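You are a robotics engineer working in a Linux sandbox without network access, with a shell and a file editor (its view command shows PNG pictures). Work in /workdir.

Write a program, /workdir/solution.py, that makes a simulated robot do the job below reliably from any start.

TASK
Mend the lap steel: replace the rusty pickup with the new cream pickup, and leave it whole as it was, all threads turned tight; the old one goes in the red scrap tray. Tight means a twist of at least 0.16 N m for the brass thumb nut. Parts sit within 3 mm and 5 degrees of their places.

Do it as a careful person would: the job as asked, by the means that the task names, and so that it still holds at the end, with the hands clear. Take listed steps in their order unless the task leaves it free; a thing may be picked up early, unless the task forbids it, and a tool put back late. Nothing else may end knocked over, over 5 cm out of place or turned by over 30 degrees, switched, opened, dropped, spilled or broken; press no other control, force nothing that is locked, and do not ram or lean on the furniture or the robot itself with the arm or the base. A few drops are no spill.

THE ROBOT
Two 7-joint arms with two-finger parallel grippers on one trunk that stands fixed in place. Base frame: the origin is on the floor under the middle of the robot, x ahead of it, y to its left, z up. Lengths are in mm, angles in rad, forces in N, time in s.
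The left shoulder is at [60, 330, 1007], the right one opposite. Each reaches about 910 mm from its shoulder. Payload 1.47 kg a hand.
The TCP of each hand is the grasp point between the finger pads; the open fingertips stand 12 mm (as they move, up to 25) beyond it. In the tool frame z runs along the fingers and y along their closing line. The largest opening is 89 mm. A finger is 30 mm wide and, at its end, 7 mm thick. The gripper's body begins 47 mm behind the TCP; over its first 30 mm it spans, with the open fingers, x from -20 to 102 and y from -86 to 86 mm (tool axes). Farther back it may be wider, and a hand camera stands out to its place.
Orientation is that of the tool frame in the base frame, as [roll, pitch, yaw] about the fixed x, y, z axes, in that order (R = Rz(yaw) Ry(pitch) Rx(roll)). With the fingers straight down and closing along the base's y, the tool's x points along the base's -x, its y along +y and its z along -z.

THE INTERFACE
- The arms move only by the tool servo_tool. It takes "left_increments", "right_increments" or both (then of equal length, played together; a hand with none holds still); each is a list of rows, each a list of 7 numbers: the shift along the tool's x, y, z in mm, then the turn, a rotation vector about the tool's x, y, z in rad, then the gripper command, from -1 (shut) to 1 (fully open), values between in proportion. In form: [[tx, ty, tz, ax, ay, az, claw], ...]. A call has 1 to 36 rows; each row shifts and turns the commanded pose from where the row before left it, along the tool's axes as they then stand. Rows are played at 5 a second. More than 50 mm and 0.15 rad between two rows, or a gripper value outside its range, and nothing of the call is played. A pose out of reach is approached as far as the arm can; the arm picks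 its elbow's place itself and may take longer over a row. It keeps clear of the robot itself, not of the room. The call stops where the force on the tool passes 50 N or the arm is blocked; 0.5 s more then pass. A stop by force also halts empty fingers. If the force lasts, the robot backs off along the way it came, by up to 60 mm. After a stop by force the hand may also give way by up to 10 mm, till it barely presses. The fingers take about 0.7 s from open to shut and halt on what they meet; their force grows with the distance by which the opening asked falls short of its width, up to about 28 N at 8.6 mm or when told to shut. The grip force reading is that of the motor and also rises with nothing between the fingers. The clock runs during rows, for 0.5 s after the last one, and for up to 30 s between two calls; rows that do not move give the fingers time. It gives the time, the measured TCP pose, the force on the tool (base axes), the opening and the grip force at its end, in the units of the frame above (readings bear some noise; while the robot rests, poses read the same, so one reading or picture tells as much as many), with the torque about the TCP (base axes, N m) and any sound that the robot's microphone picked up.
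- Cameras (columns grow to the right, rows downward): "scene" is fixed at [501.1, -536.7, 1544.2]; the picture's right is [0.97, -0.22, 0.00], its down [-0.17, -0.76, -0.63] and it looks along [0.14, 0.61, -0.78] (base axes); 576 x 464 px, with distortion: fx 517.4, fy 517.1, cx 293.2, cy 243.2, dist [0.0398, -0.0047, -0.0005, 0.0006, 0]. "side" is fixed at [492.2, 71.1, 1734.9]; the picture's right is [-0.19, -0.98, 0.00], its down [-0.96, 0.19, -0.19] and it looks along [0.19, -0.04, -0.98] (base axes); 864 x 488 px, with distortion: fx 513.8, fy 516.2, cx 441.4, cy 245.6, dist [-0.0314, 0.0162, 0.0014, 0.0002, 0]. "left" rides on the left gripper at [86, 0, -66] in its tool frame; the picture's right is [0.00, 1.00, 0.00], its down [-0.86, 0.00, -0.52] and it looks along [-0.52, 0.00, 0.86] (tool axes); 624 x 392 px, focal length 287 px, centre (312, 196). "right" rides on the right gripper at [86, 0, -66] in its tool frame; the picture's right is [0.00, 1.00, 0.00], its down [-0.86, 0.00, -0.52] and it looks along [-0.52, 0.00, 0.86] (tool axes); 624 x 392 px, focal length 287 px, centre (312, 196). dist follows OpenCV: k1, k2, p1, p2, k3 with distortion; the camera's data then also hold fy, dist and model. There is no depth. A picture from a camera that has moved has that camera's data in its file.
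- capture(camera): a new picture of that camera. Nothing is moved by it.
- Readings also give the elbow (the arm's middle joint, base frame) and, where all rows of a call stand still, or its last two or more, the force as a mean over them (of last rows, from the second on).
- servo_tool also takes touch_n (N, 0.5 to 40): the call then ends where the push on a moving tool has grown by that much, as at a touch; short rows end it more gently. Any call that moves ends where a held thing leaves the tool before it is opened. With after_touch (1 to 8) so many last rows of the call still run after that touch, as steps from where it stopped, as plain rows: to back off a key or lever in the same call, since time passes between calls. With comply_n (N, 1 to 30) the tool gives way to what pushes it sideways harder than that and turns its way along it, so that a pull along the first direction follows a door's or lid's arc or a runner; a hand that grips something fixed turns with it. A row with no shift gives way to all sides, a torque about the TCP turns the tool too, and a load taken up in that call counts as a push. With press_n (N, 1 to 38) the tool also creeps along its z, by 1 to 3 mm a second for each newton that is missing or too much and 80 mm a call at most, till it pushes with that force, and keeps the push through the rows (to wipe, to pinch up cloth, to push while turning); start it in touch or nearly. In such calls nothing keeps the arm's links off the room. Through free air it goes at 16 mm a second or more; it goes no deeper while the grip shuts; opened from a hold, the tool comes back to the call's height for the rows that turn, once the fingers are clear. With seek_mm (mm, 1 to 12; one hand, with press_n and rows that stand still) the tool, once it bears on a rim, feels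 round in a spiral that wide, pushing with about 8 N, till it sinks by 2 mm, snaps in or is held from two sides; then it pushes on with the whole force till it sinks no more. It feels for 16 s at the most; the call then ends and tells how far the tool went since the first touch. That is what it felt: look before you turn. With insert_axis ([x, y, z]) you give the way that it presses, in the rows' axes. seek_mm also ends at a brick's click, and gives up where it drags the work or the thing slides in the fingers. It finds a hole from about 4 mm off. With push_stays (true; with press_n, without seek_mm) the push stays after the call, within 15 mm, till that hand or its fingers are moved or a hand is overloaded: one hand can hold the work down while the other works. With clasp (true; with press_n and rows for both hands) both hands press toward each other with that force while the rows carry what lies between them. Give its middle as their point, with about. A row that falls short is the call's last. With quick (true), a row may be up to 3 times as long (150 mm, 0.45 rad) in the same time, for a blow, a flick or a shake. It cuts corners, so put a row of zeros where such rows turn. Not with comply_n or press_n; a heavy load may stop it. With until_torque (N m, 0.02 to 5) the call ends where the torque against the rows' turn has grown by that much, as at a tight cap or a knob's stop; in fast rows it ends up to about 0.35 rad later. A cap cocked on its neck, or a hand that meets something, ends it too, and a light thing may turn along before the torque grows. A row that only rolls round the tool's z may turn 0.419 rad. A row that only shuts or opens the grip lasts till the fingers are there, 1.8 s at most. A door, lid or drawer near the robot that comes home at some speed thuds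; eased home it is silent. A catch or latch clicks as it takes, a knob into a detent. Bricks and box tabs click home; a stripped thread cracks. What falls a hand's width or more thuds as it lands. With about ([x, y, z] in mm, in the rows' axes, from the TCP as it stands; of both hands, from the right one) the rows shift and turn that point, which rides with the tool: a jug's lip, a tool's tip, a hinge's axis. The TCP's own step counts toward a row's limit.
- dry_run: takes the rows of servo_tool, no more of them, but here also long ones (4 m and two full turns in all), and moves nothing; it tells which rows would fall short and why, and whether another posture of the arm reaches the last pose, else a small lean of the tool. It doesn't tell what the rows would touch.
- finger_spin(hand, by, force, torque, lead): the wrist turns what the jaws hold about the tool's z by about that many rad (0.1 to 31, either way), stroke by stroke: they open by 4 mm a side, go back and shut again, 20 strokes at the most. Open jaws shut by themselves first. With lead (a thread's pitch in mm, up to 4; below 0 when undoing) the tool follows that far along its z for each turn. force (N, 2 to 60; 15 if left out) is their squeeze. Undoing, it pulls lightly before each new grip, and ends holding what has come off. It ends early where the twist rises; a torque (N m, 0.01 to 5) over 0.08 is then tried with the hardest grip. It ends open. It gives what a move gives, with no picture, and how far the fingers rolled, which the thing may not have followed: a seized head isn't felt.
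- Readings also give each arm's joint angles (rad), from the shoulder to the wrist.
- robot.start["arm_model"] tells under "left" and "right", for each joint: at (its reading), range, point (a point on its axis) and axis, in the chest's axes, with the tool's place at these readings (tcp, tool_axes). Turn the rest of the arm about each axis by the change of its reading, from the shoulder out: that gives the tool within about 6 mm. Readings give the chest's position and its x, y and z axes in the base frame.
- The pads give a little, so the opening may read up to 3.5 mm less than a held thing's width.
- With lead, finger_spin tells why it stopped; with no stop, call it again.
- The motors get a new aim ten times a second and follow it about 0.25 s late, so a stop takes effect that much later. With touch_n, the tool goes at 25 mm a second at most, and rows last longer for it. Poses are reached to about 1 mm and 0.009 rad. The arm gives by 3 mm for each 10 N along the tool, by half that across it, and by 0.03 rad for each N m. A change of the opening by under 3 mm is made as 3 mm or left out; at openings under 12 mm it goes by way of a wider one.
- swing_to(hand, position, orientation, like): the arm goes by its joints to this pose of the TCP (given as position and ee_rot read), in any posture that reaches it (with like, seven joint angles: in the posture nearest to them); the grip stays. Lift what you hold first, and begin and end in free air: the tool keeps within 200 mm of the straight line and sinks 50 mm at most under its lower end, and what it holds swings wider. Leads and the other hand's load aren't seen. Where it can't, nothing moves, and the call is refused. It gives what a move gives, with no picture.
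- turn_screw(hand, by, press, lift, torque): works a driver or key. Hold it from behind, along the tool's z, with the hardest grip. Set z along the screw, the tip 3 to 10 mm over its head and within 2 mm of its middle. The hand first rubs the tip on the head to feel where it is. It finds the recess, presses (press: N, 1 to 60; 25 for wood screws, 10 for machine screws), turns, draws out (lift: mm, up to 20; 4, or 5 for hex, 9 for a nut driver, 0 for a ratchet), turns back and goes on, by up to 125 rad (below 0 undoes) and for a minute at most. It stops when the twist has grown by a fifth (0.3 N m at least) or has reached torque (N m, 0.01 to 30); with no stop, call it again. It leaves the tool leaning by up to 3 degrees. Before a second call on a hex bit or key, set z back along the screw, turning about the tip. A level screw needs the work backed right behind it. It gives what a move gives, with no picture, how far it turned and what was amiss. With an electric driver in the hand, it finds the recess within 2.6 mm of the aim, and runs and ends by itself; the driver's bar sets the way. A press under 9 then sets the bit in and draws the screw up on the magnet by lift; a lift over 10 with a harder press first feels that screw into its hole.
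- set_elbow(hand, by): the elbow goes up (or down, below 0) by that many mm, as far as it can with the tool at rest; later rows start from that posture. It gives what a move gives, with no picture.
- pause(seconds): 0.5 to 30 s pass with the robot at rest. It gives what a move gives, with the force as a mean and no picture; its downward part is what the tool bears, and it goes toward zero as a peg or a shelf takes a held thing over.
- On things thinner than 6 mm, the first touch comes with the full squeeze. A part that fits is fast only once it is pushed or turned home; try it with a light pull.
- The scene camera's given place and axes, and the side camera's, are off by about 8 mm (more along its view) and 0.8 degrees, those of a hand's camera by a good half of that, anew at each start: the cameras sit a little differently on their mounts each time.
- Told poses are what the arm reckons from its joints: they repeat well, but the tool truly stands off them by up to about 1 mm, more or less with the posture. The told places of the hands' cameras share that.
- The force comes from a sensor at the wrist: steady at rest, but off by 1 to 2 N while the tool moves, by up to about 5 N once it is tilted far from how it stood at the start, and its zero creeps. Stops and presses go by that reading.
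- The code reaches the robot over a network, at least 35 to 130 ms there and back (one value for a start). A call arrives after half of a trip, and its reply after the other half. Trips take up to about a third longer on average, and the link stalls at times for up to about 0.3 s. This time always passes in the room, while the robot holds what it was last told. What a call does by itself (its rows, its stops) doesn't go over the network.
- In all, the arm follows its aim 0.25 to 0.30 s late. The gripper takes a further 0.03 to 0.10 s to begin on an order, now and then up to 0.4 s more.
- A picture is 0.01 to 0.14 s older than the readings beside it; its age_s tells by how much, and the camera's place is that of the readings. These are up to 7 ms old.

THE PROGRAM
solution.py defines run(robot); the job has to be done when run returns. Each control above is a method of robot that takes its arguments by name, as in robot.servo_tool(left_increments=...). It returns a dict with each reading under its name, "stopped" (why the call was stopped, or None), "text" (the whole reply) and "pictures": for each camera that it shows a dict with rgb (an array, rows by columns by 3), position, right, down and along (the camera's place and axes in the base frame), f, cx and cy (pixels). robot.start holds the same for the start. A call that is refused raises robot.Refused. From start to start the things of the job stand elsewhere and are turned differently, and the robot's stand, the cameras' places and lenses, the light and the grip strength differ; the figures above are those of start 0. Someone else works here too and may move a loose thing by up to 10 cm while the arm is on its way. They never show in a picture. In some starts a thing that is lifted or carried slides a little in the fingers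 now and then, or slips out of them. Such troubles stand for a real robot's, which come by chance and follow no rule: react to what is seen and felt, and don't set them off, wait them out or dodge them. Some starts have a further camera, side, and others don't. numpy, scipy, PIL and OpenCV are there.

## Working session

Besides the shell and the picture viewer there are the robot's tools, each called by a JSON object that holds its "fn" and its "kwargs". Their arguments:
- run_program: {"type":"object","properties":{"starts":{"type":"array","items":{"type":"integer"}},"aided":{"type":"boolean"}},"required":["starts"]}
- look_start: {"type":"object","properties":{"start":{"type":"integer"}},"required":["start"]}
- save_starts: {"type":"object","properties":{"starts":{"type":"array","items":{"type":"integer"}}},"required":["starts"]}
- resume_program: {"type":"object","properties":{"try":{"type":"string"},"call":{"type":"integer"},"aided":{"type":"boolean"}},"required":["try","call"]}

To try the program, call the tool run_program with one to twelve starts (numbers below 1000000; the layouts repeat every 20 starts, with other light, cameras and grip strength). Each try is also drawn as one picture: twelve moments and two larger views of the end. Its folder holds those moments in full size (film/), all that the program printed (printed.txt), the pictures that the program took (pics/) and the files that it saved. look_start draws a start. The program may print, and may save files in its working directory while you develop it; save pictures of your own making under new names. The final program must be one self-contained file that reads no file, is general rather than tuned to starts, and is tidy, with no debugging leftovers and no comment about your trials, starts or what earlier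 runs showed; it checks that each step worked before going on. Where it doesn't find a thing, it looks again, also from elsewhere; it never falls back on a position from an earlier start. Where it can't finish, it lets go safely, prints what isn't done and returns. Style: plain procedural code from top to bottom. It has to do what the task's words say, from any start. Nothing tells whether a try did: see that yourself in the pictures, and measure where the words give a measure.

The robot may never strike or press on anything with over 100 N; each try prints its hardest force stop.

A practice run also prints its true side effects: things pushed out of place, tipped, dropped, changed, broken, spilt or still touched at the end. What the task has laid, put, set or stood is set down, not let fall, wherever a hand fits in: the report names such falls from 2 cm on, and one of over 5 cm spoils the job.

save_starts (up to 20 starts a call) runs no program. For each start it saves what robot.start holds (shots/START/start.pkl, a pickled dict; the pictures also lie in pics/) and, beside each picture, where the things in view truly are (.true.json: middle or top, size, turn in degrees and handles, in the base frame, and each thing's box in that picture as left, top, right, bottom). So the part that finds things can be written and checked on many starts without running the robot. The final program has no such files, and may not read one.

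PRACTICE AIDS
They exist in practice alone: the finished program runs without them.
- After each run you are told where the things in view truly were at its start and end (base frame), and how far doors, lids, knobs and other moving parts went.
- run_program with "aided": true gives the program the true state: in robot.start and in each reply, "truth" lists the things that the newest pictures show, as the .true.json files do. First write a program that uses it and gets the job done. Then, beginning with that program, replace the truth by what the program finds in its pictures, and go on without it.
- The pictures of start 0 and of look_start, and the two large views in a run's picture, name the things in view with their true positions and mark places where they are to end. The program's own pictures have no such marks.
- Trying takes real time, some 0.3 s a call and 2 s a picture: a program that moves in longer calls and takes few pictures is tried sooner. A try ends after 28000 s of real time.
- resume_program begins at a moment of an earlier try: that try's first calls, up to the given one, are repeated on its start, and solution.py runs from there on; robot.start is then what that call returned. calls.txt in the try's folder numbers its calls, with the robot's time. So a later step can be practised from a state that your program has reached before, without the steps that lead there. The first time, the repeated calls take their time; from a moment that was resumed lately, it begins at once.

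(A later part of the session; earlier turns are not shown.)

{"fn": "run_program", "kwargs": {"starts": [2,4,7,12,14,15,16,17], "aided": true}}

```text
start 2: the program ran to its end; ended at 746 s after 234 calls; force stops 0; side effects: none; picture: runs/022_start2/film.png
truly, at the start (base frame, mm): new cream pickup middle [591.0, 121.0, 751.0], turned 144.0 degrees; chrome hand rest middle [735.0, 200.0, 794.0], turned -90.0 degrees; brass thumb nut middle [671.0, 200.0, 803.0], turned -90.0 degrees; rusty pickup middle [735.0, 200.0, 783.0], turned -90.0 degrees; scrap top [595.0, -200.0, 744.0], turned -90.0 degrees; red scrap tray middle [595.0, -200.0, 755.0], turned -90.0 degrees; lap steel guitar middle [735.0, -82.0, 768.0], turned -90.0 degrees
truly, at the end (base frame, mm): new cream pickup middle [735.0, 201.0, 783.0], turned 89.0 degrees; chrome hand rest middle [735.0, 201.0, 794.0], turned -90.0 degrees; brass thumb nut middle [671.0, 201.0, 803.0], turned 64.0 degrees; rusty pickup middle [595.0, -200.0, 755.0], turned 0.0 degrees; scrap top [595.0, -200.0, 744.0], turned -90.0 degrees; red scrap tray middle [595.0, -200.0, 755.0], turned -90.0 degrees
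  386 INJECT new pickup [590.6 121.7 779.9  -0.1   0.   53.4]
  388 Could not yet fit the new pickup: the new pickup slipped from the fingers.
  418 INJECT new pickup [590.5 122.  779.8   0.3   0.   49.8]
  420 Could not yet fit the new pickup: the new pickup slipped from the fingers.
  451 INJECT new pickup [604.6 174.  780.5   0.1   0.3  -0.6]
  452 Could not yet fit the new pickup: the new pickup slipped from the fingers.
  482 INJECT new pickup [611.  181.3 778.1   0.1   0.1   0.5]
  483 Could not yet fit the new pickup: the new pickup slipped from the fingers.
  741 The lap steel is mended.

start 4: the program ran to its end; ended at 817 s after 272 calls; force stops 0; side effects: none; picture: runs/022_start4/film.png
truly, at the start (base frame, mm): new cream pickup middle [585.0, 177.0, 751.0], turned -111.0 degrees; chrome hand rest middle [735.0, 300.0, 794.0], turned -90.0 degrees; brass thumb nut middle [671.0, 300.0, 803.0], turned -90.0 degrees; rusty pickup middle [735.0, 300.0, 783.0], turned -90.0 degrees; scrap top [595.0, -100.0, 744.0], turned -90.0 degrees; red scrap tray middle [595.0, -100.0, 755.0], turned -90.0 degrees; lap steel guitar middle [735.0, 18.0, 768.0], turned -90.0 degrees
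truly, at the end (base frame, mm): new cream pickup middle [735.0, 300.0, 783.0], turned -90.0 degrees; chrome hand rest middle [735.0, 300.0, 794.0], turned -90.0 degrees; brass thumb nut middle [671.0, 300.0, 803.0], turned 164.0 degrees; rusty pickup middle [595.0, -102.0, 755.0], turned -180.0 degrees; scrap top [595.0, -100.0, 744.0], turned -90.0 degrees
  287 INJECT hand rest [734.7 290.9 801.2   0.2  -0.1   0.2]
  288 Could not yet take the hand rest off: the hand rest slipped from the fingers.
  410 INJECT new pickup [733.6 272.8 791.   -0.1   0.1   0.4]
  412 Could not yet fit the new pickup: the new pickup slipped from the fingers.
  487 INJECT nut [657.4 313.5 800.7  -0.2   0.2  -1.3]
  488 Could not yet screw the nut tight: the nut slipped from the fingers.
  572 Could not yet screw the nut tight: the nut is not where it was.
  812 The lap steel is mended.

start 7: the program ran to its end; ended at 691 s after 199 calls; force stops 0; side effects: none; picture: runs/022_start7/film.png
truly, at the start (base frame, mm): new cream pickup middle [550.0, -34.0, 751.0], turned 178.0 degrees; chrome hand rest middle [735.0, 200.0, 794.0], turned -90.0 degrees; brass thumb nut middle [671.0, 200.0, 803.0], turned -90.0 degrees; rusty pickup middle [735.0, 200.0, 783.0], turned -90.0 degrees; scrap top [595.0, -200.0, 744.0], turned -90.0 degrees; red scrap tray middle [595.0, -200.0, 755.0], turned -90.0 degrees; lap steel guitar middle [735.0, -82.0, 768.0], turned -90.0 degrees
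truly, at the end (base frame, mm): new cream pickup middle [735.0, 199.0, 783.0], turned -90.0 degrees; chrome hand rest middle [735.0, 199.0, 794.0], turned -90.0 degrees; brass thumb nut middle [671.0, 200.0, 803.0], turned -118.0 degrees; rusty pickup middle [594.0, -199.0, 755.0], turned 0.0 degrees; scrap top [595.0, -200.0, 744.0], turned -90.0 degrees; red scrap tray middle [595.0, -200.0, 755.0], turned -90.0 degrees
  289 INJECT hand rest [733.8 134.4 790.3  -0.1   0.1  -0.2]
  291 Could not yet take the hand rest off: the hand rest slipped from the fingers.
  417 INJECT new pickup [556.   -6.3 779.9  -0.2   0.  -79.6]
  419 Could not yet fit the new pickup: the new pickup slipped from the fingers.
  686 The lap steel is mended.

start 12: the program ran to its end; ended at 617 s after 169 calls; force stops 0; side effects: none; picture: runs/022_start12/film.png
truly, at the start (base frame, mm): new cream pickup middle [586.0, -32.0, 751.0], turned -11.0 degrees; chrome hand rest middle [735.0, 200.0, 794.0], turned -90.0 degrees; brass thumb nut middle [671.0, 200.0, 803.0], turned -90.0 degrees; rusty pickup middle [735.0, 200.0, 783.0], turned -90.0 degrees; scrap top [595.0, -200.0, 744.0], turned -90.0 degrees; red scrap tray middle [595.0, -200.0, 755.0], turned -90.0 degrees; lap steel guitar middle [735.0, -82.0, 768.0], turned -90.0 degrees
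truly, at the end (base frame, mm): new cream pickup middle [735.0, 201.0, 783.0], turned 90.0 degrees; chrome hand rest middle [736.0, 200.0, 794.0], turned -90.0 degrees; brass thumb nut middle [671.0, 201.0, 803.0], turned -117.0 degrees; rusty pickup middle [596.0, -199.0, 755.0], turned 0.0 degrees; scrap top [595.0, -200.0, 744.0], turned -90.0 degrees; red scrap tray middle [595.0, -200.0, 755.0], turned -90.0 degrees
  612 The lap steel is mended.

start 14: the program ran to its end; ended at 758 s after 231 calls; force stops 0; side effects: none; picture: runs/022_start14/film.png
truly, at the start (base frame, mm): new cream pickup middle [553.0, 16.0, 751.0], turned 156.0 degrees; chrome hand rest middle [735.0, 250.0, 794.0], turned -90.0 degrees; brass thumb nut middle [671.0, 250.0, 803.0], turned -90.0 degrees; rusty pickup middle [735.0, 250.0, 783.0], turned -90.0 degrees; scrap top [595.0, -150.0, 744.0], turned -90.0 degrees; red scrap tray middle [595.0, -150.0, 755.0], turned -90.0 degrees
truly, at the end (base frame, mm): new cream pickup middle [734.0, 250.0, 783.0], turned -90.0 degrees; chrome hand rest middle [735.0, 250.0, 794.0], turned -90.0 degrees; brass thumb nut middle [670.0, 250.0, 803.0], turned -137.0 degrees; scrap top [595.0, -150.0, 744.0], turned -90.0 degrees; red scrap tray middle [595.0, -150.0, 755.0], turned -90.0 degrees
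  289 INJECT hand rest [735.4 165.3 791.1  -0.1  -0.2   0.2]
  291 Could not yet take the hand rest off: the hand rest slipped from the fingers.
  323 INJECT hand rest [735.3 165.5 791.8   0.1  -0.2   0.6]
  325 Could not yet take the hand rest off: the hand rest slipped from the fingers.
  425 INJECT new pickup [734.  243.7 790.4  -0.2  -0.2   0.6]
  427 Could not yet fit the new pickup: the new pickup slipped from the fingers.
  506 INJECT nut [576.9 316.1 771.1   0.2   0.5  -1.6]
  507 Could not yet screw the nut tight: the nut slipped from the fingers.
  753 The lap steel is mended.

start 15: the program ran to its end; ended at 745 s after 208 calls; force stops 0; side effects: none; picture: runs/022_start15/film.png
truly, at the start (base frame, mm): new cream pickup middle [558.0, 62.0, 751.0], turned 145.0 degrees; chrome hand rest middle [735.0, 200.0, 794.0], turned -90.0 degrees; brass thumb nut middle [671.0, 200.0, 803.0], turned -90.0 degrees; rusty pickup middle [735.0, 200.0, 783.0], turned -90.0 degrees; scrap top [595.0, -200.0, 744.0], turned -90.0 degrees; red scrap tray middle [595.0, -200.0, 755.0], turned -90.0 degrees; lap steel guitar middle [735.0, -81.0, 768.0], turned -90.0 degrees
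truly, at the end (base frame, mm): new cream pickup middle [734.0, 201.0, 783.0], turned 90.0 degrees; chrome hand rest middle [735.0, 201.0, 794.0], turned -90.0 degrees; brass thumb nut middle [671.0, 201.0, 803.0], turned 82.0 degrees; rusty pickup middle [595.0, -200.0, 755.0], turned 0.0 degrees; scrap top [595.0, -200.0, 744.0], turned -90.0 degrees; red scrap tray middle [595.0, -200.0, 755.0], turned -90.0 degrees
  328 INJECT hand rest [734.1 200.3 801.5  -0.   -0.2   0.3]
  330 Could not yet take the hand rest off: the hand rest slipped from the fingers.
  487 INJECT hand rest [733.9 135.8 791.4  -0.5  -0.2  -0. ]
  489 Could not yet put the hand rest back: the hand rest slipped from the fingers.
  522 INJECT hand rest [734.7 201.2 801.   -0.2  -0.2  -0.1]
  523 Could not yet put the hand rest back: the hand rest slipped from the fingers.
  740 The lap steel is mended.

start 16: the program ran to its end; ended at 853 s after 348 calls; force stops 0; side effects: none; picture: runs/022_start16/film.png
truly, at the start (base frame, mm): new cream pickup middle [566.0, 144.0, 751.0], turned 122.0 degrees; chrome hand rest middle [735.0, 200.0, 794.0], turned -90.0 degrees; brass thumb nut middle [671.0, 200.0, 803.0], turned -90.0 degrees; rusty pickup middle [735.0, 200.0, 783.0], turned -90.0 degrees; scrap top [595.0, -200.0, 744.0], turned -90.0 degrees; red scrap tray middle [595.0, -200.0, 755.0], turned -90.0 degrees; lap steel guitar middle [735.0, -82.0, 768.0], turned -90.0 degrees
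truly, at the end (base frame, mm): new cream pickup middle [735.0, 201.0, 783.0], turned 90.0 degrees; chrome hand rest middle [736.0, 200.0, 794.0], turned -90.0 degrees; brass thumb nut middle [550.0, 33.0, 751.0], turned 113.0 degrees; rusty pickup middle [595.0, -201.0, 755.0], turned 0.0 degrees; scrap top [595.0, -200.0, 744.0], turned -90.0 degrees; lap steel guitar middle [735.0, -81.0, 768.0], turned -90.0 degrees; red scrap tray middle [595.0, -200.0, 755.0], turned -90.0 degrees
  263 INJECT nut [578.1 279.  780.4   0.1  -0.1  -5.4]
  264 Could not yet take the nut off: the nut slipped from the fingers.
  307 INJECT nut [530.9 159.5 822.  176.   29.  167.9]
  309 Could not yet take the nut off: the nut slipped from the fingers.
  416 INJECT old pickup [622.9 174.2 790.3   0.2   0.2   0.1]
  417 Could not yet put the old pickup in the tray: the old pickup slipped from the fingers.
  453 Could not yet put the old pickup in the tray: the old pickup slipped from the fingers.
  560 INJECT new pickup [558.6 143.6 770.7  -0.1   0.   42.7]
  562 Could not yet fit the new pickup: the new pickup slipped from the fingers.
  660 Could not yet screw the nut tight: the nut slipped from the fingers.
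  699 Could not yet screw the nut tight: the left arm did not get there (it fell short).
  700 While setting down: the left arm did not get there (it fell short).
  708 While letting go: the left arm did not get there (it fell short).
  710 Could not yet screw the nut tight: the left arm did not get there (it fell short).
  745 Could not yet screw the nut tight: the left arm did not get there (it fell short).
  746 While setting down: the left arm did not get there (it fell short).
  754 While letting go: the left arm did not get there (it fell short).
  756 Could not yet screw the nut tight: the left arm did not get there (it fell short).
  790 Could not yet screw the nut tight: the left arm did not get there (it fell short).
  791 While setting down: the left arm did not get there (it fell short).
  799 While letting go: the left arm did not get there (it fell short).
  837 Could not yet screw the nut tight: the left arm did not get there (it fell short).
  838 While setting down: the left arm did not get there (it fell short).
  846 While letting go: the left arm did not get there (it fell short).
  846 Not done: screw the nut tight.
  847 Could not yet clear the hands: the left arm did not get there (it fell short).
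  849 Could not yet clear the hands: the left arm did not get there (it fell short).
  850 Could not yet clear the hands: the left arm did not get there (it fell short).
  850 Could not yet clear the hands: the left arm did not get there (it fell short).
  851 Could not yet clear the hands: the left arm did not get there (it fell short).
  852 Could not yet clear the hands: the left arm did not get there (it fell short).
  853 Could not yet clear the hands: the left arm did not get there (it fell short).

start 17: the program ran to its end; ended at 645 s after 183 calls; force stops 0; side effects: none; picture: runs/022_start17/film.png
truly, at the start (base frame, mm): new cream pickup middle [537.0, 239.0, 751.0], turned -11.0 degrees; chrome hand rest middle [735.0, 250.0, 794.0], turned -90.0 degrees; brass thumb nut middle [671.0, 250.0, 803.0], turned -90.0 degrees; rusty pickup middle [735.0, 250.0, 783.0], turned -90.0 degrees; scrap top [595.0, -150.0, 744.0], turned -90.0 degrees; red scrap tray middle [595.0, -150.0, 755.0], turned -90.0 degrees
truly, at the end (base frame, mm): new cream pickup middle [735.0, 249.0, 783.0], turned -90.0 degrees; chrome hand rest middle [735.0, 249.0, 794.0], turned -90.0 degrees; brass thumb nut middle [671.0, 250.0, 803.0], turned -113.0 degrees; rusty pickup middle [596.0, -152.0, 755.0], turned 180.0 degrees; scrap top [595.0, -150.0, 744.0], turned -90.0 degrees; red scrap tray middle [595.0, -150.0, 755.0], turned -90.0 degrees
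  350 INJECT new pickup [660.3 222.3 790.4   0.2   0.   -0.1]
  351 Could not yet fit the new pickup: the new pickup slipped from the fingers.
  383 INJECT new pickup [726.  246.4 790.1  -0.   -0.3  -0.2]
  385 Could not yet fit the new pickup: the new pickup slipped from the fingers.
  640 The lap steel is mended.
```

```bash
cd /workdir && ls && wc -l src/* && cat dev/build.sh dev/inject.py dev/log.py
```

```text
__pycache__
dev
pics
runs
shots
solution.py
src
src_v1
start0
tool_sum.py
v
  194 src/a_models.py
  223 src/b_vision.py
  202 src/c_arms.py
  320 src/d_seeing.py
  472 src/e_job.py
 1411 total
#!/bin/bash
cd /workdir; cat src/a_models.py src/b_vision.py src/c_arms.py src/d_seeing.py src/e_job.py "$@" > solution.py && python3 -m py_compile solution.py && wc -l solution.py

# ======== DEV: deliberate drops ========
_I={'left':4,'rng':None}
_follow2=follow
def follow(job,hand,poses,opening=None,**o):
    who=_sys._getframe(1).f_code.co_name; arm=job.arms[hand]
    if _I['rng'] is None: _I['rng']=np.random.default_rng(int(job.robot.start['pictures']['scene']['rgb'].sum())+globals().get('_SEED',0))
    rng=_I['rng']
    if who=='carry' and arm.held and _I['left'] and rng.random()<globals().get('_P',{}).get(arm.held,0.3):
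        _I['left']-=1; k=int(rng.integers(1,len(poses)+1)); name=arm.held
        _follow2(job,hand,poses[:k])
        print('INJECT',name,_d(job.places[name]))
        nxt=poses[k:k+2] or poses[-1:]
        return _follow2(job,hand,nxt+nxt[-1:]*3,wide_of(arm.width))
    try: return _follow(job,hand,poses,opening,**o)
    finally:
        r=job.reading
        if who=='move': who=_sys._getframe(2).f_code.co_name
        if r['stopped'] or who in('holds_twist','set_jaws','carry'):
            print(_t(),who,hand,np.array(r[hand+'_position']),'F',np.array(r[hand+'_ft_force']),'M',r[hand+'_moment'],'op',r[hand+'_opening'],r[hand+'_gripper_force'],'j',r[hand+'_joint angles'][4:],(r['stopped'] or '')[:60 if 'touch_n' in o and 'as was asked' in (r['stopped'] or '') else 300])
TRIES=7


# ======== DEV LOGGING ========
import pickle as _pk, sys as _sys
np.set_printoptions(precision=1, suppress=True, linewidth=200)
_D={'n':0,'truth':{},'job':None}
import builtins as _bi
_LOG=open('log.txt','w')
def print(*a):
    _bi.print(*a,file=_LOG,flush=True)
    if isinstance(a[0],str) and a[0][:4] in('Coul','Whil','Not ','The ','INJE'): _bi.print(_t(),*a)
_NAMES={'new cream pickup':'new pickup','rusty pickup':'old pickup','chrome hand rest':'hand rest','brass thumb nut':'nut','red scrap tray':'tray'}
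def _d(T): return np.r_[T[:3,3],np.degrees(Rotation.from_matrix(T[:3,:3]).as_euler('xyz'))]
def _t(): return '%5.0f'%_D['job'].reading['t']
_begin=begin
def begin(robot):
    job=_D['job']=_begin(robot); return job
def look(job,camera):
    r=job.robot.capture(camera=camera); pic=r['pictures'][camera]; _D['n']+=1
    _D['truth']={_NAMES[t['name']]:t for t in r.get('truth',[]) if t['name'] in _NAMES}
    _pk.dump({'pic':pic,'truth':r.get('truth'),'r':{k:v for k,v in job.reading.items() if k not in('pictures','text','arm_model','truth')},'hand':camera,
      'places':dict(job.places),'arms':{h:dict(vars(a)) for h,a in job.arms.items()},'seated':set(job.seated),'lost':set(job.lost),'worker':job.worker,'bare':np.packbits(job.bare),'by':_sys._getframe(1).f_code.co_name},open('p%03d.pkl'%_D['n'],'wb'))
    print(_t(),'LOOK',_D['n'],camera,_sys._getframe(1).f_code.co_name)
    return make_view(pic,job.arms[camera].mount,job.reading[camera+'_opening']) if camera in HANDS else make_view(pic)
_fit=fit
def fit(*a,**k):
    _D['fit']=_fit(*a,**k); return _D['fit']
_cs=colour_share
def colour_share(*a):
    _D['cs']=_cs(*a); return _D['cs']
_match=match
def match(job,name,view,guess,slack,axes=np.eye(3)):
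    _D['cs']=-1; f=_match(job,name,view,guess,slack,axes); g=_D['fit']; t=_D['truth'].get(name)
    m=getattr(g,'marks',[])
    print('      ','fit' if f else 'NO ',name,_d(g.pose),'moved %.1f sup %.2f merit %d marks %.2f col %.2f'%(distance(guess,g.pose),g.support,g.merit,np.mean(m) if len(m) else -1,_D['cs']),'| true %s %s %s'%(t['centre'][:2]+t['foot_top_z'][:1],t['yaw'],t['tilt']) if t else '')
    return f
_follow=follow
def follow(job,hand,poses,opening=None,**o):
    try: return _follow(job,hand,poses,opening,**o)
    finally:
        r=job.reading; who=_sys._getframe(1).f_code.co_name
        if who=='move': who=_sys._getframe(2).f_code.co_name
        if r['stopped'] or who in('holds_twist','set_jaws','carry'):
            print(_t(),who,hand,np.array(r[hand+'_position']),'F',np.array(r[hand+'_ft_force']),'Mz',r[hand+'_moment'][2],'op',r[hand+'_opening'],r[hand+'_gripper_force'],'j7 %.1f'%r[hand+'_joint angles'][6],(r['stopped'] or '')[:60 if 'touch_n' in o and 'as was asked' in (r['stopped'] or '') else 300],{k:v for k,v in r.items() if 'sound' in k or 'heard' in k} or '')
_spin=spin
def spin(job,hand,**o):
    s=_spin(job,hand,**o); r=job.reading; print(_t(),'SPIN',o,_d(job.arms[hand].aim),r.get('fingers rolled'),'op',r[hand+'_opening'],s); return s
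_lower=lower
def lower(job,hand,pose):
    g=_lower(job,hand,pose); print(_t(),'LOWER',job.arms[hand].held,'gap %.1f'%g,'aside',(job.places[job.arms[hand].held]-pose)[:2,3]); return g
_cal=calibrate
def calibrate(job,hand,name,h,weight):
    _cal(job,hand,name,h,weight); m=job.arms[hand].mount; print(_t(),'MOUNT',m[:3,3],rotation_vector(m)*1000,name,_d(job.places[name]),'cost %.0f'%_D['cost'])
_ls=least_squares
def least_squares(*a,**k):
    r=_ls(*a,**k); _D['cost']=r.cost; return r
_att=attempt
def attempt(job,what,*a):
    print(_t(),'STEP',what); return _att(job,what,*a)
_any=any_grip
def any_grip(job,name):
    import time; t=time.process_time(); r=_any(job,name); print(_t(),'ANYGRIP',name,_d(job.places[name]),r[0],_d(r[1]),r[2],'%.1fs'%(time.process_time()-t)); return r
_hunt=hunt
def hunt(job,name,views,maps,lie=None):
    r=_hunt(job,name,views,maps,lie); print(_t(),'HUNT',name,len(views),lie,*[_d(p) for p in r[:2]]); return r
_pin=pin_down
def pin_down(job,name,views):
    r=_pin(job,name,views); t=_D['truth'].get(name); print(_t(),'PINNED',name,r is not None and (middle(name,r),np.degrees(tilt(r)).round()),t and (t['centre'],t['tilt'])); return r
_sq=square_grip
def square_grip(job,hand,name,poses,most):
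    r=_sq(job,hand,name,poses,most); print(_t(),'SQUARE',hand,name,None if r is None else _d(r)); return r
TRIES=3
```

```bash
cd /workdir && cat src/a_models.py src/c_arms.py
```

```text
"""Swaps the lap steel's rusty pickup for the cream one.

Nut off, hand rest off, old pickup into the tray; then new pickup, hand rest and nut on again.
Things are found by their colour and placed exactly by laying a model's edges on the picture of a
hand camera. Poses are 4 x 4 matrices in the base frame; lengths are in mm, angles in rad.
"""
from contextlib import suppress
from functools import cache
from itertools import product
from types import SimpleNamespace

import cv2
import numpy as np
from scipy.optimize import least_squares
from scipy.spatial import ConvexHull
from scipy.spatial.transform import Rotation

TABLE = 740.0
UP = np.array([0.0, 0.0, 1.0])


class Setback(Exception):
    """A step did not work and may be tried again."""


# ---------------------------------------------------------------- frames

def frame(place=(0, 0, 0), turn=(0, 0, 0)):
    """A pose from a place and a rotation (matrix or rotation vector)."""
    pose = np.eye(4)
    pose[:3, :3] = turn if np.ndim(turn) == 2 else Rotation.from_rotvec(turn).as_matrix()
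    pose[:3, 3] = place
    return pose


def inverse(pose):
    return np.linalg.inv(pose)


def apply(pose, points):
    return np.asarray(points) @ pose[:3, :3].T + pose[:3, 3]


def raised(pose, height):
    return frame(height * UP) @ pose


def rotation_vector(pose):
    return Rotation.from_matrix(pose[:3, :3]).as_rotvec()


def distance(a, b):
    return np.linalg.norm(a[:3, 3] - b[:3, 3])


def angle_between(a, b):
    return np.linalg.norm(rotation_vector(inverse(a) @ b))


def heading(pose):
    return np.arctan2(pose[1, 0], pose[0, 0])


def roll_of(pose):
    """The part of a rotation that goes round z."""
    return np.arctan2(pose[1, 0] - pose[0, 1], pose[0, 0] + pose[1, 1])


def tilt(pose):
    return np.arccos(np.clip(pose[2, 2], -1, 1))


def wrap(angle, period=2 * np.pi):
    return (angle + period / 2) % period - period / 2


# ---------------------------------------------------------------- the things
# A shape is a list of (convex solid, material), lowest first; a solid is an array of its corners.
# Edges within one material are not looked for, nor are those of material 0, which only hides.

def block(x0, x1, y0, y1, z0, z1, corner=0.0, bevel=0.0):
    """A box with rounded upright edges and bevelled level ones."""
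    arc = np.linspace(0, np.pi / 2, 7)
    points = []
    for inset, rise in ((bevel, 0), (0.3 * bevel, 0.3 * bevel), (0, bevel)):
        radius = max(corner - inset, 0)
        points += [(x + sx * (radius * np.cos(a) - radius - inset), y + sy * (radius * np.sin(a) - radius - inset), z)
                   for x, sx in ((x0, -1), (x1, 1)) for y, sy in ((y0, -1), (y1, 1))
                   for z in (z0 + rise, z1 - rise) for a in arc]
    return np.unique(np.round(points, 3), axis=0)


def disc(x, y, radius, z0, z1):
    return block(x - radius, x + radius, y - radius, y + radius, z0, z1, radius)


def body_piece(stations):
    """A stretch of the guitar's body, from (place along it, half width) pairs."""
    return np.array([(side * (half - inset), y - inset * (y > 100), z) for y, half in stations
                     for side in (-1, 1) for z, inset in ((0, 1.5), (-1.5, 0), (-40, 0), (-42, 2))])


def sheet_piece(profile):
    """A stretch of the hand rest's bent sheet, from (place along it, height) pairs."""
    return np.array([(x, y, z) for x, z in profile for y in (-18.1, 18.1)])


STRINGS = 10.5 * (np.arange(6) - 2.5)
BOUT = ((-100, 69.1), (-55, 80.9), (-40, 84.5), (-25, 86.4), (55, 86.4), (66, 85), (80, 81.4), (92, 76.3),
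        (102, 68.9), (109, 59.5), (113.6, 45), (115.1, 22.5))
NECK = ((-100, 69.1), (-140, 57.9), (-170, 53.3), (-200, 50), (-280, 44.5), (-400, 38.6), (-540, 38), (-678, 42))
BEND = np.array([(39 + r * np.cos(a), 16 + r * np.sin(a)) for a in np.linspace(0, np.pi / 2, 5) for r in (7, 9)])

# The guitar's origin is the middle of the pocket's mouth, with y toward the bridge.
GUITAR = ([(body_piece(BOUT), 1)]
          + [(body_piece(NECK[n:n + 2]), 1) for n in range(len(NECK) - 1)]
          + [(block(-29.3 + n / 4, 29.3 - n / 4, -155.7 - 95 * n, -60.7 - 95 * n, 0, 2.6), 2) for n in range(5)]
          + [(block(-36.9, 36.9, 46, 88.1, 0, 2.4), 3)]
          + [(disc(x, 74.1, 1.65, 2.4, 2.4), 4) for x in STRINGS]
          + [(block(-38, 38, 40, 50, 0, 15), 0)]
          + [(disc(x, 0, 3, 0, 10), 0) for x in (-64, 64)]
          + [(disc(x, 62, 9.6, 0, 12), 5) for x in (-61.1, 61.1)])
# The other origins are the middles of the things' feet, with x along their length.
PICKUP = [(block(-36.1, 36.1, -12.2, 12.2, 0, 22.2, 4.1, 2.6), 1)] + [(disc(x, 0, 2.4, 22.7, 22.7), 2) for x in STRINGS]
REST = ([(block(46, 75.3, -18.1, 18.1, 0, 2, 4) * (side, 1, 1), 1) for side in (-1, 1)]
        + [(disc(x, 0, 3, 2, 2), 2) for x in (-64, 64)]
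        + [(sheet_piece(profile) * (side, 1, 1), 1) for side in (-1, 1)
           for profile in (((46, 0), (48, 0), (46, 16), (48, 16)), BEND)]
        + [(sheet_piece(((-40, 23), (-40, 25), (40, 23), (40, 25))), 1)])
NUT = [(disc(0, 0, 9.1, 0, 3.4), 1), (disc(0, 0, 5, 3.4, 27), 1), (disc(0, 0, 12.1, 27, 37.1), 1)]
TRAY = [(block(-70, 70, -50.1, 50.1, 0, 31, 8.5, 2.4), 1)]
TRAY_WALLS = [wall * (side, side, 1) for side in (-1, 1)
              for wall in (block(66, 70, -50, 50, 0, 31), block(-70, 70, 46, 50, 0, 31))]
POCKET = block(-37, 37, -13, 13, -10, 0)


def skin(pieces, count):
    """Points spread evenly over the faces of convex solids, and their normals, each as long as its share of area."""
    hulls = [ConvexHull(piece) for piece in pieces if np.linalg.matrix_rank(piece - piece[0], 0.01) == 3]
    triangles = np.vstack([hull.points[hull.simplices] for hull in hulls])
    normals = np.vstack([hull.equations[:, :3] for hull in hulls])
    areas = np.linalg.norm(np.cross(triangles[:, 1] - triangles[:, 0], triangles[:, 2] - triangles[:, 0]), axis=1) / 2
    picks = np.searchsorted(np.cumsum(areas), (np.arange(count) + 0.5) * areas.sum() / count)
    shares = np.random.default_rng(0).dirichlet((1, 1, 1), count)
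    return (triangles[picks] * shares[..., None]).sum(1), normals[picks] * areas.sum() / count


# A colour is log(red / green) and log(green / blue), less those of the table's top, and their spreads.
TEAL, WOOD = (0, 0, 0.17, 0.2), (0.88, 0.38, 0.22, 0.2)
# A part is held by its width, with the TCP so far above its foot; it rights itself from a tilt up to steady.
# Its pinches are the other ways to take it: the closing axis, the width there and the point between the pads.
PICKUP_WAYS = dict(shape=PICKUP, period=np.pi, width=24, hold=36.5, seat=frame((0, 0, -10)), steady=0.45, side=np.pi / 2,
                   pinches=[((1, 0, 0), 72, (0, 0, 11))]
                   + [(axis, width, (x, 0, 11)) for axis, width in (((0, 1, 0), 24), (UP, 22)) for x in (-20, 0, 20)])
THINGS = {
    "guitar": SimpleNamespace(shape=GUITAR, colour=WOOD, period=2 * np.pi),
    "tray": SimpleNamespace(shape=TRAY, colour=(1.3, 0.08, 0.45, 0.15), period=np.pi),
    "old pickup": SimpleNamespace(colour=(0.9, 0.45, 0.3, 0.28), **PICKUP_WAYS),
    "new pickup": SimpleNamespace(colour=(0.48, 0.25, 0.14, 0.14), **PICKUP_WAYS),
    "hand rest": SimpleNamespace(shape=REST, colour=(0.43, 0.04, 0.14, 0.11), period=np.pi, width=36, hold=33,
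                                 seat=frame(), steady=0.2, side=np.pi / 2,
                                 pinches=[((0, 1, 0), 36, (x, 0, 21)) for x in (-30, 0, 30)]),
    "nut": SimpleNamespace(shape=NUT, colour=(0.62, 0.7, 0.28, 0.3), period=0, width=24, hold=49.5,
                           seat=frame((-64, 0, 2)), steady=0.08, side=1.47,
                           pinches=[(UP, 37, (0, 0, 18.5))]
                           + [((np.cos(a), np.sin(a), 0), 24, (0, 0, 31)) for a in np.arange(16) * np.pi / 16]),
}
PARTS = ("old pickup", "new pickup", "hand rest", "nut")


def solids(name, pose=np.eye(4)):
    pieces = TRAY_WALLS if name == "tray" else [solid for solid, _ in THINGS[name].shape]
    return [apply(pose, piece) for piece in pieces]


@cache
def own_corners(name):
    return np.vstack(solids(name))


def corners(name, pose=np.eye(4)):
    return apply(pose, own_corners(name))


def middle(name, pose=np.eye(4)):
    points = corners(name)
    return apply(pose, (points.min(0) + points.max(0)) / 2)


def twin(name, pose, like):
    """The same pose of a symmetric thing, turned about its own z to be nearest to another pose."""
    between, period = inverse(pose) @ like, THINGS[name].period
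    turn = roll_of(between)
    return pose @ frame(turn=(turn - wrap(turn, period) if period else turn) * UP)


# ---------------------------------------------------------------- the arms

HANDS = ("left", "right")
HANG = frame(turn=np.diag([1.0, -1.0, -1.0]))  # fingers down, camera on the +x side
HAND_BODY = [block(-20, 30, -86, 86, -77, -47), block(30, 102, -40, 40, -100, -47), disc(0, 0, 48, -250, -90)]
TRAVEL_HEIGHT = TABLE + 135
CLEARANCE = 9
OPEN = 89


def begin(robot):
    """All that the program keeps track of."""
    job = SimpleNamespace(robot=robot, reading=robot.start, arms={}, worker=None, places={}, lost=set(),
                          seated={"old pickup", "hand rest", "nut"}, bare=np.zeros(PLAN.shape[:2], bool))
    for hand in HANDS:
        shoulder = np.add(robot.start["chest position"], robot.start["arm_model"][hand]["point"][0])
        job.arms[hand] = SimpleNamespace(shoulder=shoulder, aim=tool_pose(job, hand), opening=OPEN,
                                         mount=np.eye(4), held=None, grip=None, width=0)
    return job


def tool_pose(job, hand):
    return frame(job.reading[hand + "_position"], Rotation.from_euler("xyz", job.reading[hand + "_ee_rot"]).as_matrix())


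def outward(job, hand, place):
    """The direction from the shoulder to a place."""
    x, y = place[:2] - job.arms[hand].shoulder[:2]
    return np.arctan2(y, x)


def nearest_hands(job, place):
    return sorted(HANDS, key=lambda hand: np.linalg.norm(place - job.arms[hand].shoulder))


def within_reach(job, hand, pose):
    """The wrist lies 247 mm behind the TCP and 76 mm aside; the arm must not be quite stretched."""
    wrist = apply(pose, (0, 0, -247)) - job.arms[hand].shoulder
    along = wrist @ pose[:3, 2]
    return np.hypot(along, np.linalg.norm(wrist - along * pose[:3, 2]) - 76) < 634


def is_easy(job, hand, pose):
    """Whether the arm reaches a pose without straightening its wrist or winding it up."""
    facing_out = frame(turn=-outward(job, hand, pose[:3, 3]) * UP) @ pose
    return within_reach(job, hand, pose) and facing_out[0, 2] < 0.45 and abs(roll_of(facing_out @ HANG)) < 2.4


def height_map(job, without=None):
    heights = np.full(PLAN.shape[:2], TABLE, np.float32)
    known = [solid for name, pose in job.places.items() if name != without for solid in solids(name, pose)]
    for solid in sorted(known, key=lambda solid: solid[:, 2].max()):
        fill_hull(heights, cell_of(solid), float(solid[:, 2].max()))
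    return heights


def headroom(heights, points):
    """How far the points could sink before one of them met something."""
    return (points[:, 2] - sample(heights, cell_of(points)[None], TABLE, cv2.INTER_NEAREST)[0]).min()


@cache
def hand_points(opening):
    """Points all over a hand, in the tool's frame."""
    fingers = finger_solids(opening)
    return np.vstack([*fingers, skin(fingers[:2], 900)[0], skin(fingers[2:], 400)[0], skin(HAND_BODY, 700)[0]])


def way_between(job, hand, start, goal, step):
    """The poses along a straight move that rolls the wrist the way it has room."""
    turn = inverse(start) @ goal
    roll = roll_of(turn)
    if abs(roll) > 0.3:
        joints = job.reading[hand + "_joint angles"]
        wound = (joints[4] + joints[6]) * (-1 if hand == "left" else 1)
        wound += outward(job, hand, goal[:3, 3]) - outward(job, hand, start[:3, 3])
        roll = wrap(wound + roll) - wound
    lean = rotation_vector(turn @ frame(turn=-roll * UP))
    shift = goal[:3, 3] - start[:3, 3]
    count = int(max(np.linalg.norm(shift) / step, (abs(roll) + np.linalg.norm(lean)) / 0.14)) + 1
    return [frame(share * shift) @ start @ frame(turn=share * lean) @ frame(turn=share * roll * UP)
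            for share in np.linspace(0, 1, count + 1)[1:]]


def is_holding(job, hand, width):
    return job.reading[hand + "_gripper_force"] > 8 and abs(job.reading[hand + "_opening"] - width) < 5


def follow(job, hand, poses, opening=None, **options):
    """Moves the tool through these poses. With a touch asked for, tells whether it ended so."""
    arm = job.arms[hand]
    arm.opening = arm.opening if opening is None else opening
    steps = [inverse(a) @ b for a, b in zip([arm.aim, *poses], poses)]
    rows = [[*step[:3, 3].tolist(), *rotation_vector(step).tolist(), 2 * arm.opening / OPEN - 1] for step in steps]
    for first in range(0, len(rows), 36):
        job.reading = job.robot.servo_tool(**{hand + "_increments": rows[first:first + 36]}, **options)
        if job.reading["stopped"]:
            break
    stopped, reached, goal = job.reading["stopped"], tool_pose(job, hand), poses[-1]
    aim, way = goal, (goal - arm.aim)[:3, 3]
    if stopped and way.any():
        aim = frame(way * ((reached - goal)[:3, 3] @ way) / (way @ way)) @ goal
    # The robot keeps its commanded pose between calls, and a reading is only a coarse sample of it.
    close = distance(aim, reached) < 2.5 and angle_between(aim, reached) < 0.025
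    error = np.append((reached - aim)[:3, 3], rotation_vector(reached @ inverse(aim)))
    arm.aim = nudged(aim, np.eye(3), 0.3 * error) if close else reached
    if arm.held:
        name = arm.held
        job.places[name] = reached @ inverse(arm.grip)
        if not is_holding(job, hand, arm.width):
            arm.held = None
            job.lost.add(name)
            raise Setback(f"the {name} slipped from the fingers")
    if not options and (stopped or distance(goal, reached) > 8 or angle_between(goal, reached) > 0.08):
        raise Setback(f"the {hand} arm did not get there ({stopped or 'it fell short'})")
    return bool(stopped)


def move(job, hand, goal, opening=None, step=40, **options):
    return follow(job, hand, way_between(job, hand, job.arms[hand].aim, goal, step), opening, **options)


def set_jaws(job, hand, opening):
    follow(job, hand, [job.arms[hand].aim] * 5, opening)


def spin(job, hand, **options):
    """Lets the robot turn the nut stroke by stroke; gives its reason for stopping early."""
    job.reading = job.robot.finger_spin(hand=hand, force=25, **options)
    arm = job.arms[hand]
    arm.aim = tool_pose(job, hand)
    arm.opening = 0 if is_holding(job, hand, THINGS["nut"].width) else job.reading[hand + "_opening"]
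    return job.reading["stopped"]


def go_over(job, hand, goal, height, opening):
    """Up to the height, across and down; straight there if the goal is close by."""
    start = job.arms[hand].aim
    if np.linalg.norm((goal - start)[:2, 3]) > 12 or angle_between(start, goal) > 0.2:
        if start[2, 3] < height - 3:
            move(job, hand, raised(start, height - start[2, 3]), step=20)
        if goal[2, 3] < height - 3:
            move(job, hand, raised(goal, height - goal[2, 3]), opening, step=30)
    move(job, hand, goal, opening, step=30)


def home_of(job, hand):
    return frame(job.arms[hand].shoulder * (1, 1.3, 1) + (350, 0, 0)) @ HANG


def go_home(job, hand):
    """Takes an empty hand out of the way, to its own side."""
    if distance(job.arms[hand].aim, home_of(job, hand)) > 20:
        go_over(job, hand, home_of(job, hand), TRAVEL_HEIGHT + 60, OPEN)


def unwind(job, hand):
    """Swings an empty hand home by its joints if its wrist has turned over."""
    arm, home = job.arms[hand], home_of(job, hand)
    if abs(job.reading[hand + "_joint angles"][4]) > 1.9:
        with suppress(Setback):
            move(job, hand, raised(arm.aim, max(0, TRAVEL_HEIGHT + 60 - arm.aim[2, 3])))
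        job.reading = job.robot.swing_to(hand=hand, position=home[:3, 3].tolist(), orientation=[np.pi, 0, 0],
                                         like=[0, -0.5, 0, 2.3, 0, 1.3, 0])
        arm.aim = tool_pose(job, hand)


def travel(job, hand, goal, opening=OPEN):
    """Takes an empty hand to a pose, over all that is on the table."""
    go_home(job, HANDS[hand == "left"])
    unwind(job, hand)
    go_over(job, hand, goal, TRAVEL_HEIGHT, opening)


def carry(job, hand, pose):
    """Carries the held part to just above a pose, low over whatever lies on the way, so that it cannot fall far."""
    arm = job.arms[hand]
    heights = np.maximum(height_map(job, arm.held), TABLE + 31)  # the tray may have been moved into the way
    heights = cv2.dilate(heights, np.ones((3, 3)))
    part = solids(arm.held, inverse(arm.grip))
    load = np.vstack([hand_points(arm.width), skin(part, 800)[0], *part])
    way = [arm.aim, *way_between(job, hand, arm.aim, pose @ arm.grip, 10)]
    floors = [tool[2, 3] - headroom(heights, apply(tool, load)) for tool in way]
    poses = [arm.aim]
    for n, tool in enumerate(way):
        height = max(floors[max(n - 1, 0):n + 2]) + CLEARANCE
        poses += way_between(job, hand, poses[-1], raised(tool, height - tool[2, 3]), 13)
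    follow(job, hand, poses[1:])


def outlook(job, hand, place, reach, aside=0.0, lean=0.0):
    """A tool pose whose camera sees a place from so far; aside turns it from facing the shoulder."""
    away = outward(job, hand, place)
    seen_at = apply(CAMERA_ON_TOOL, (0, -0.09 * reach, reach))
    for lean in np.arange(lean, 1.0, 0.06):
        leaning = frame(place, lean * np.array([np.sin(away), -np.cos(away), 0]))
        pose = leaning @ frame(turn=(away + aside) * UP) @ HANG @ frame(-seen_at)
        if within_reach(job, hand, pose):
            break
    return pose
```

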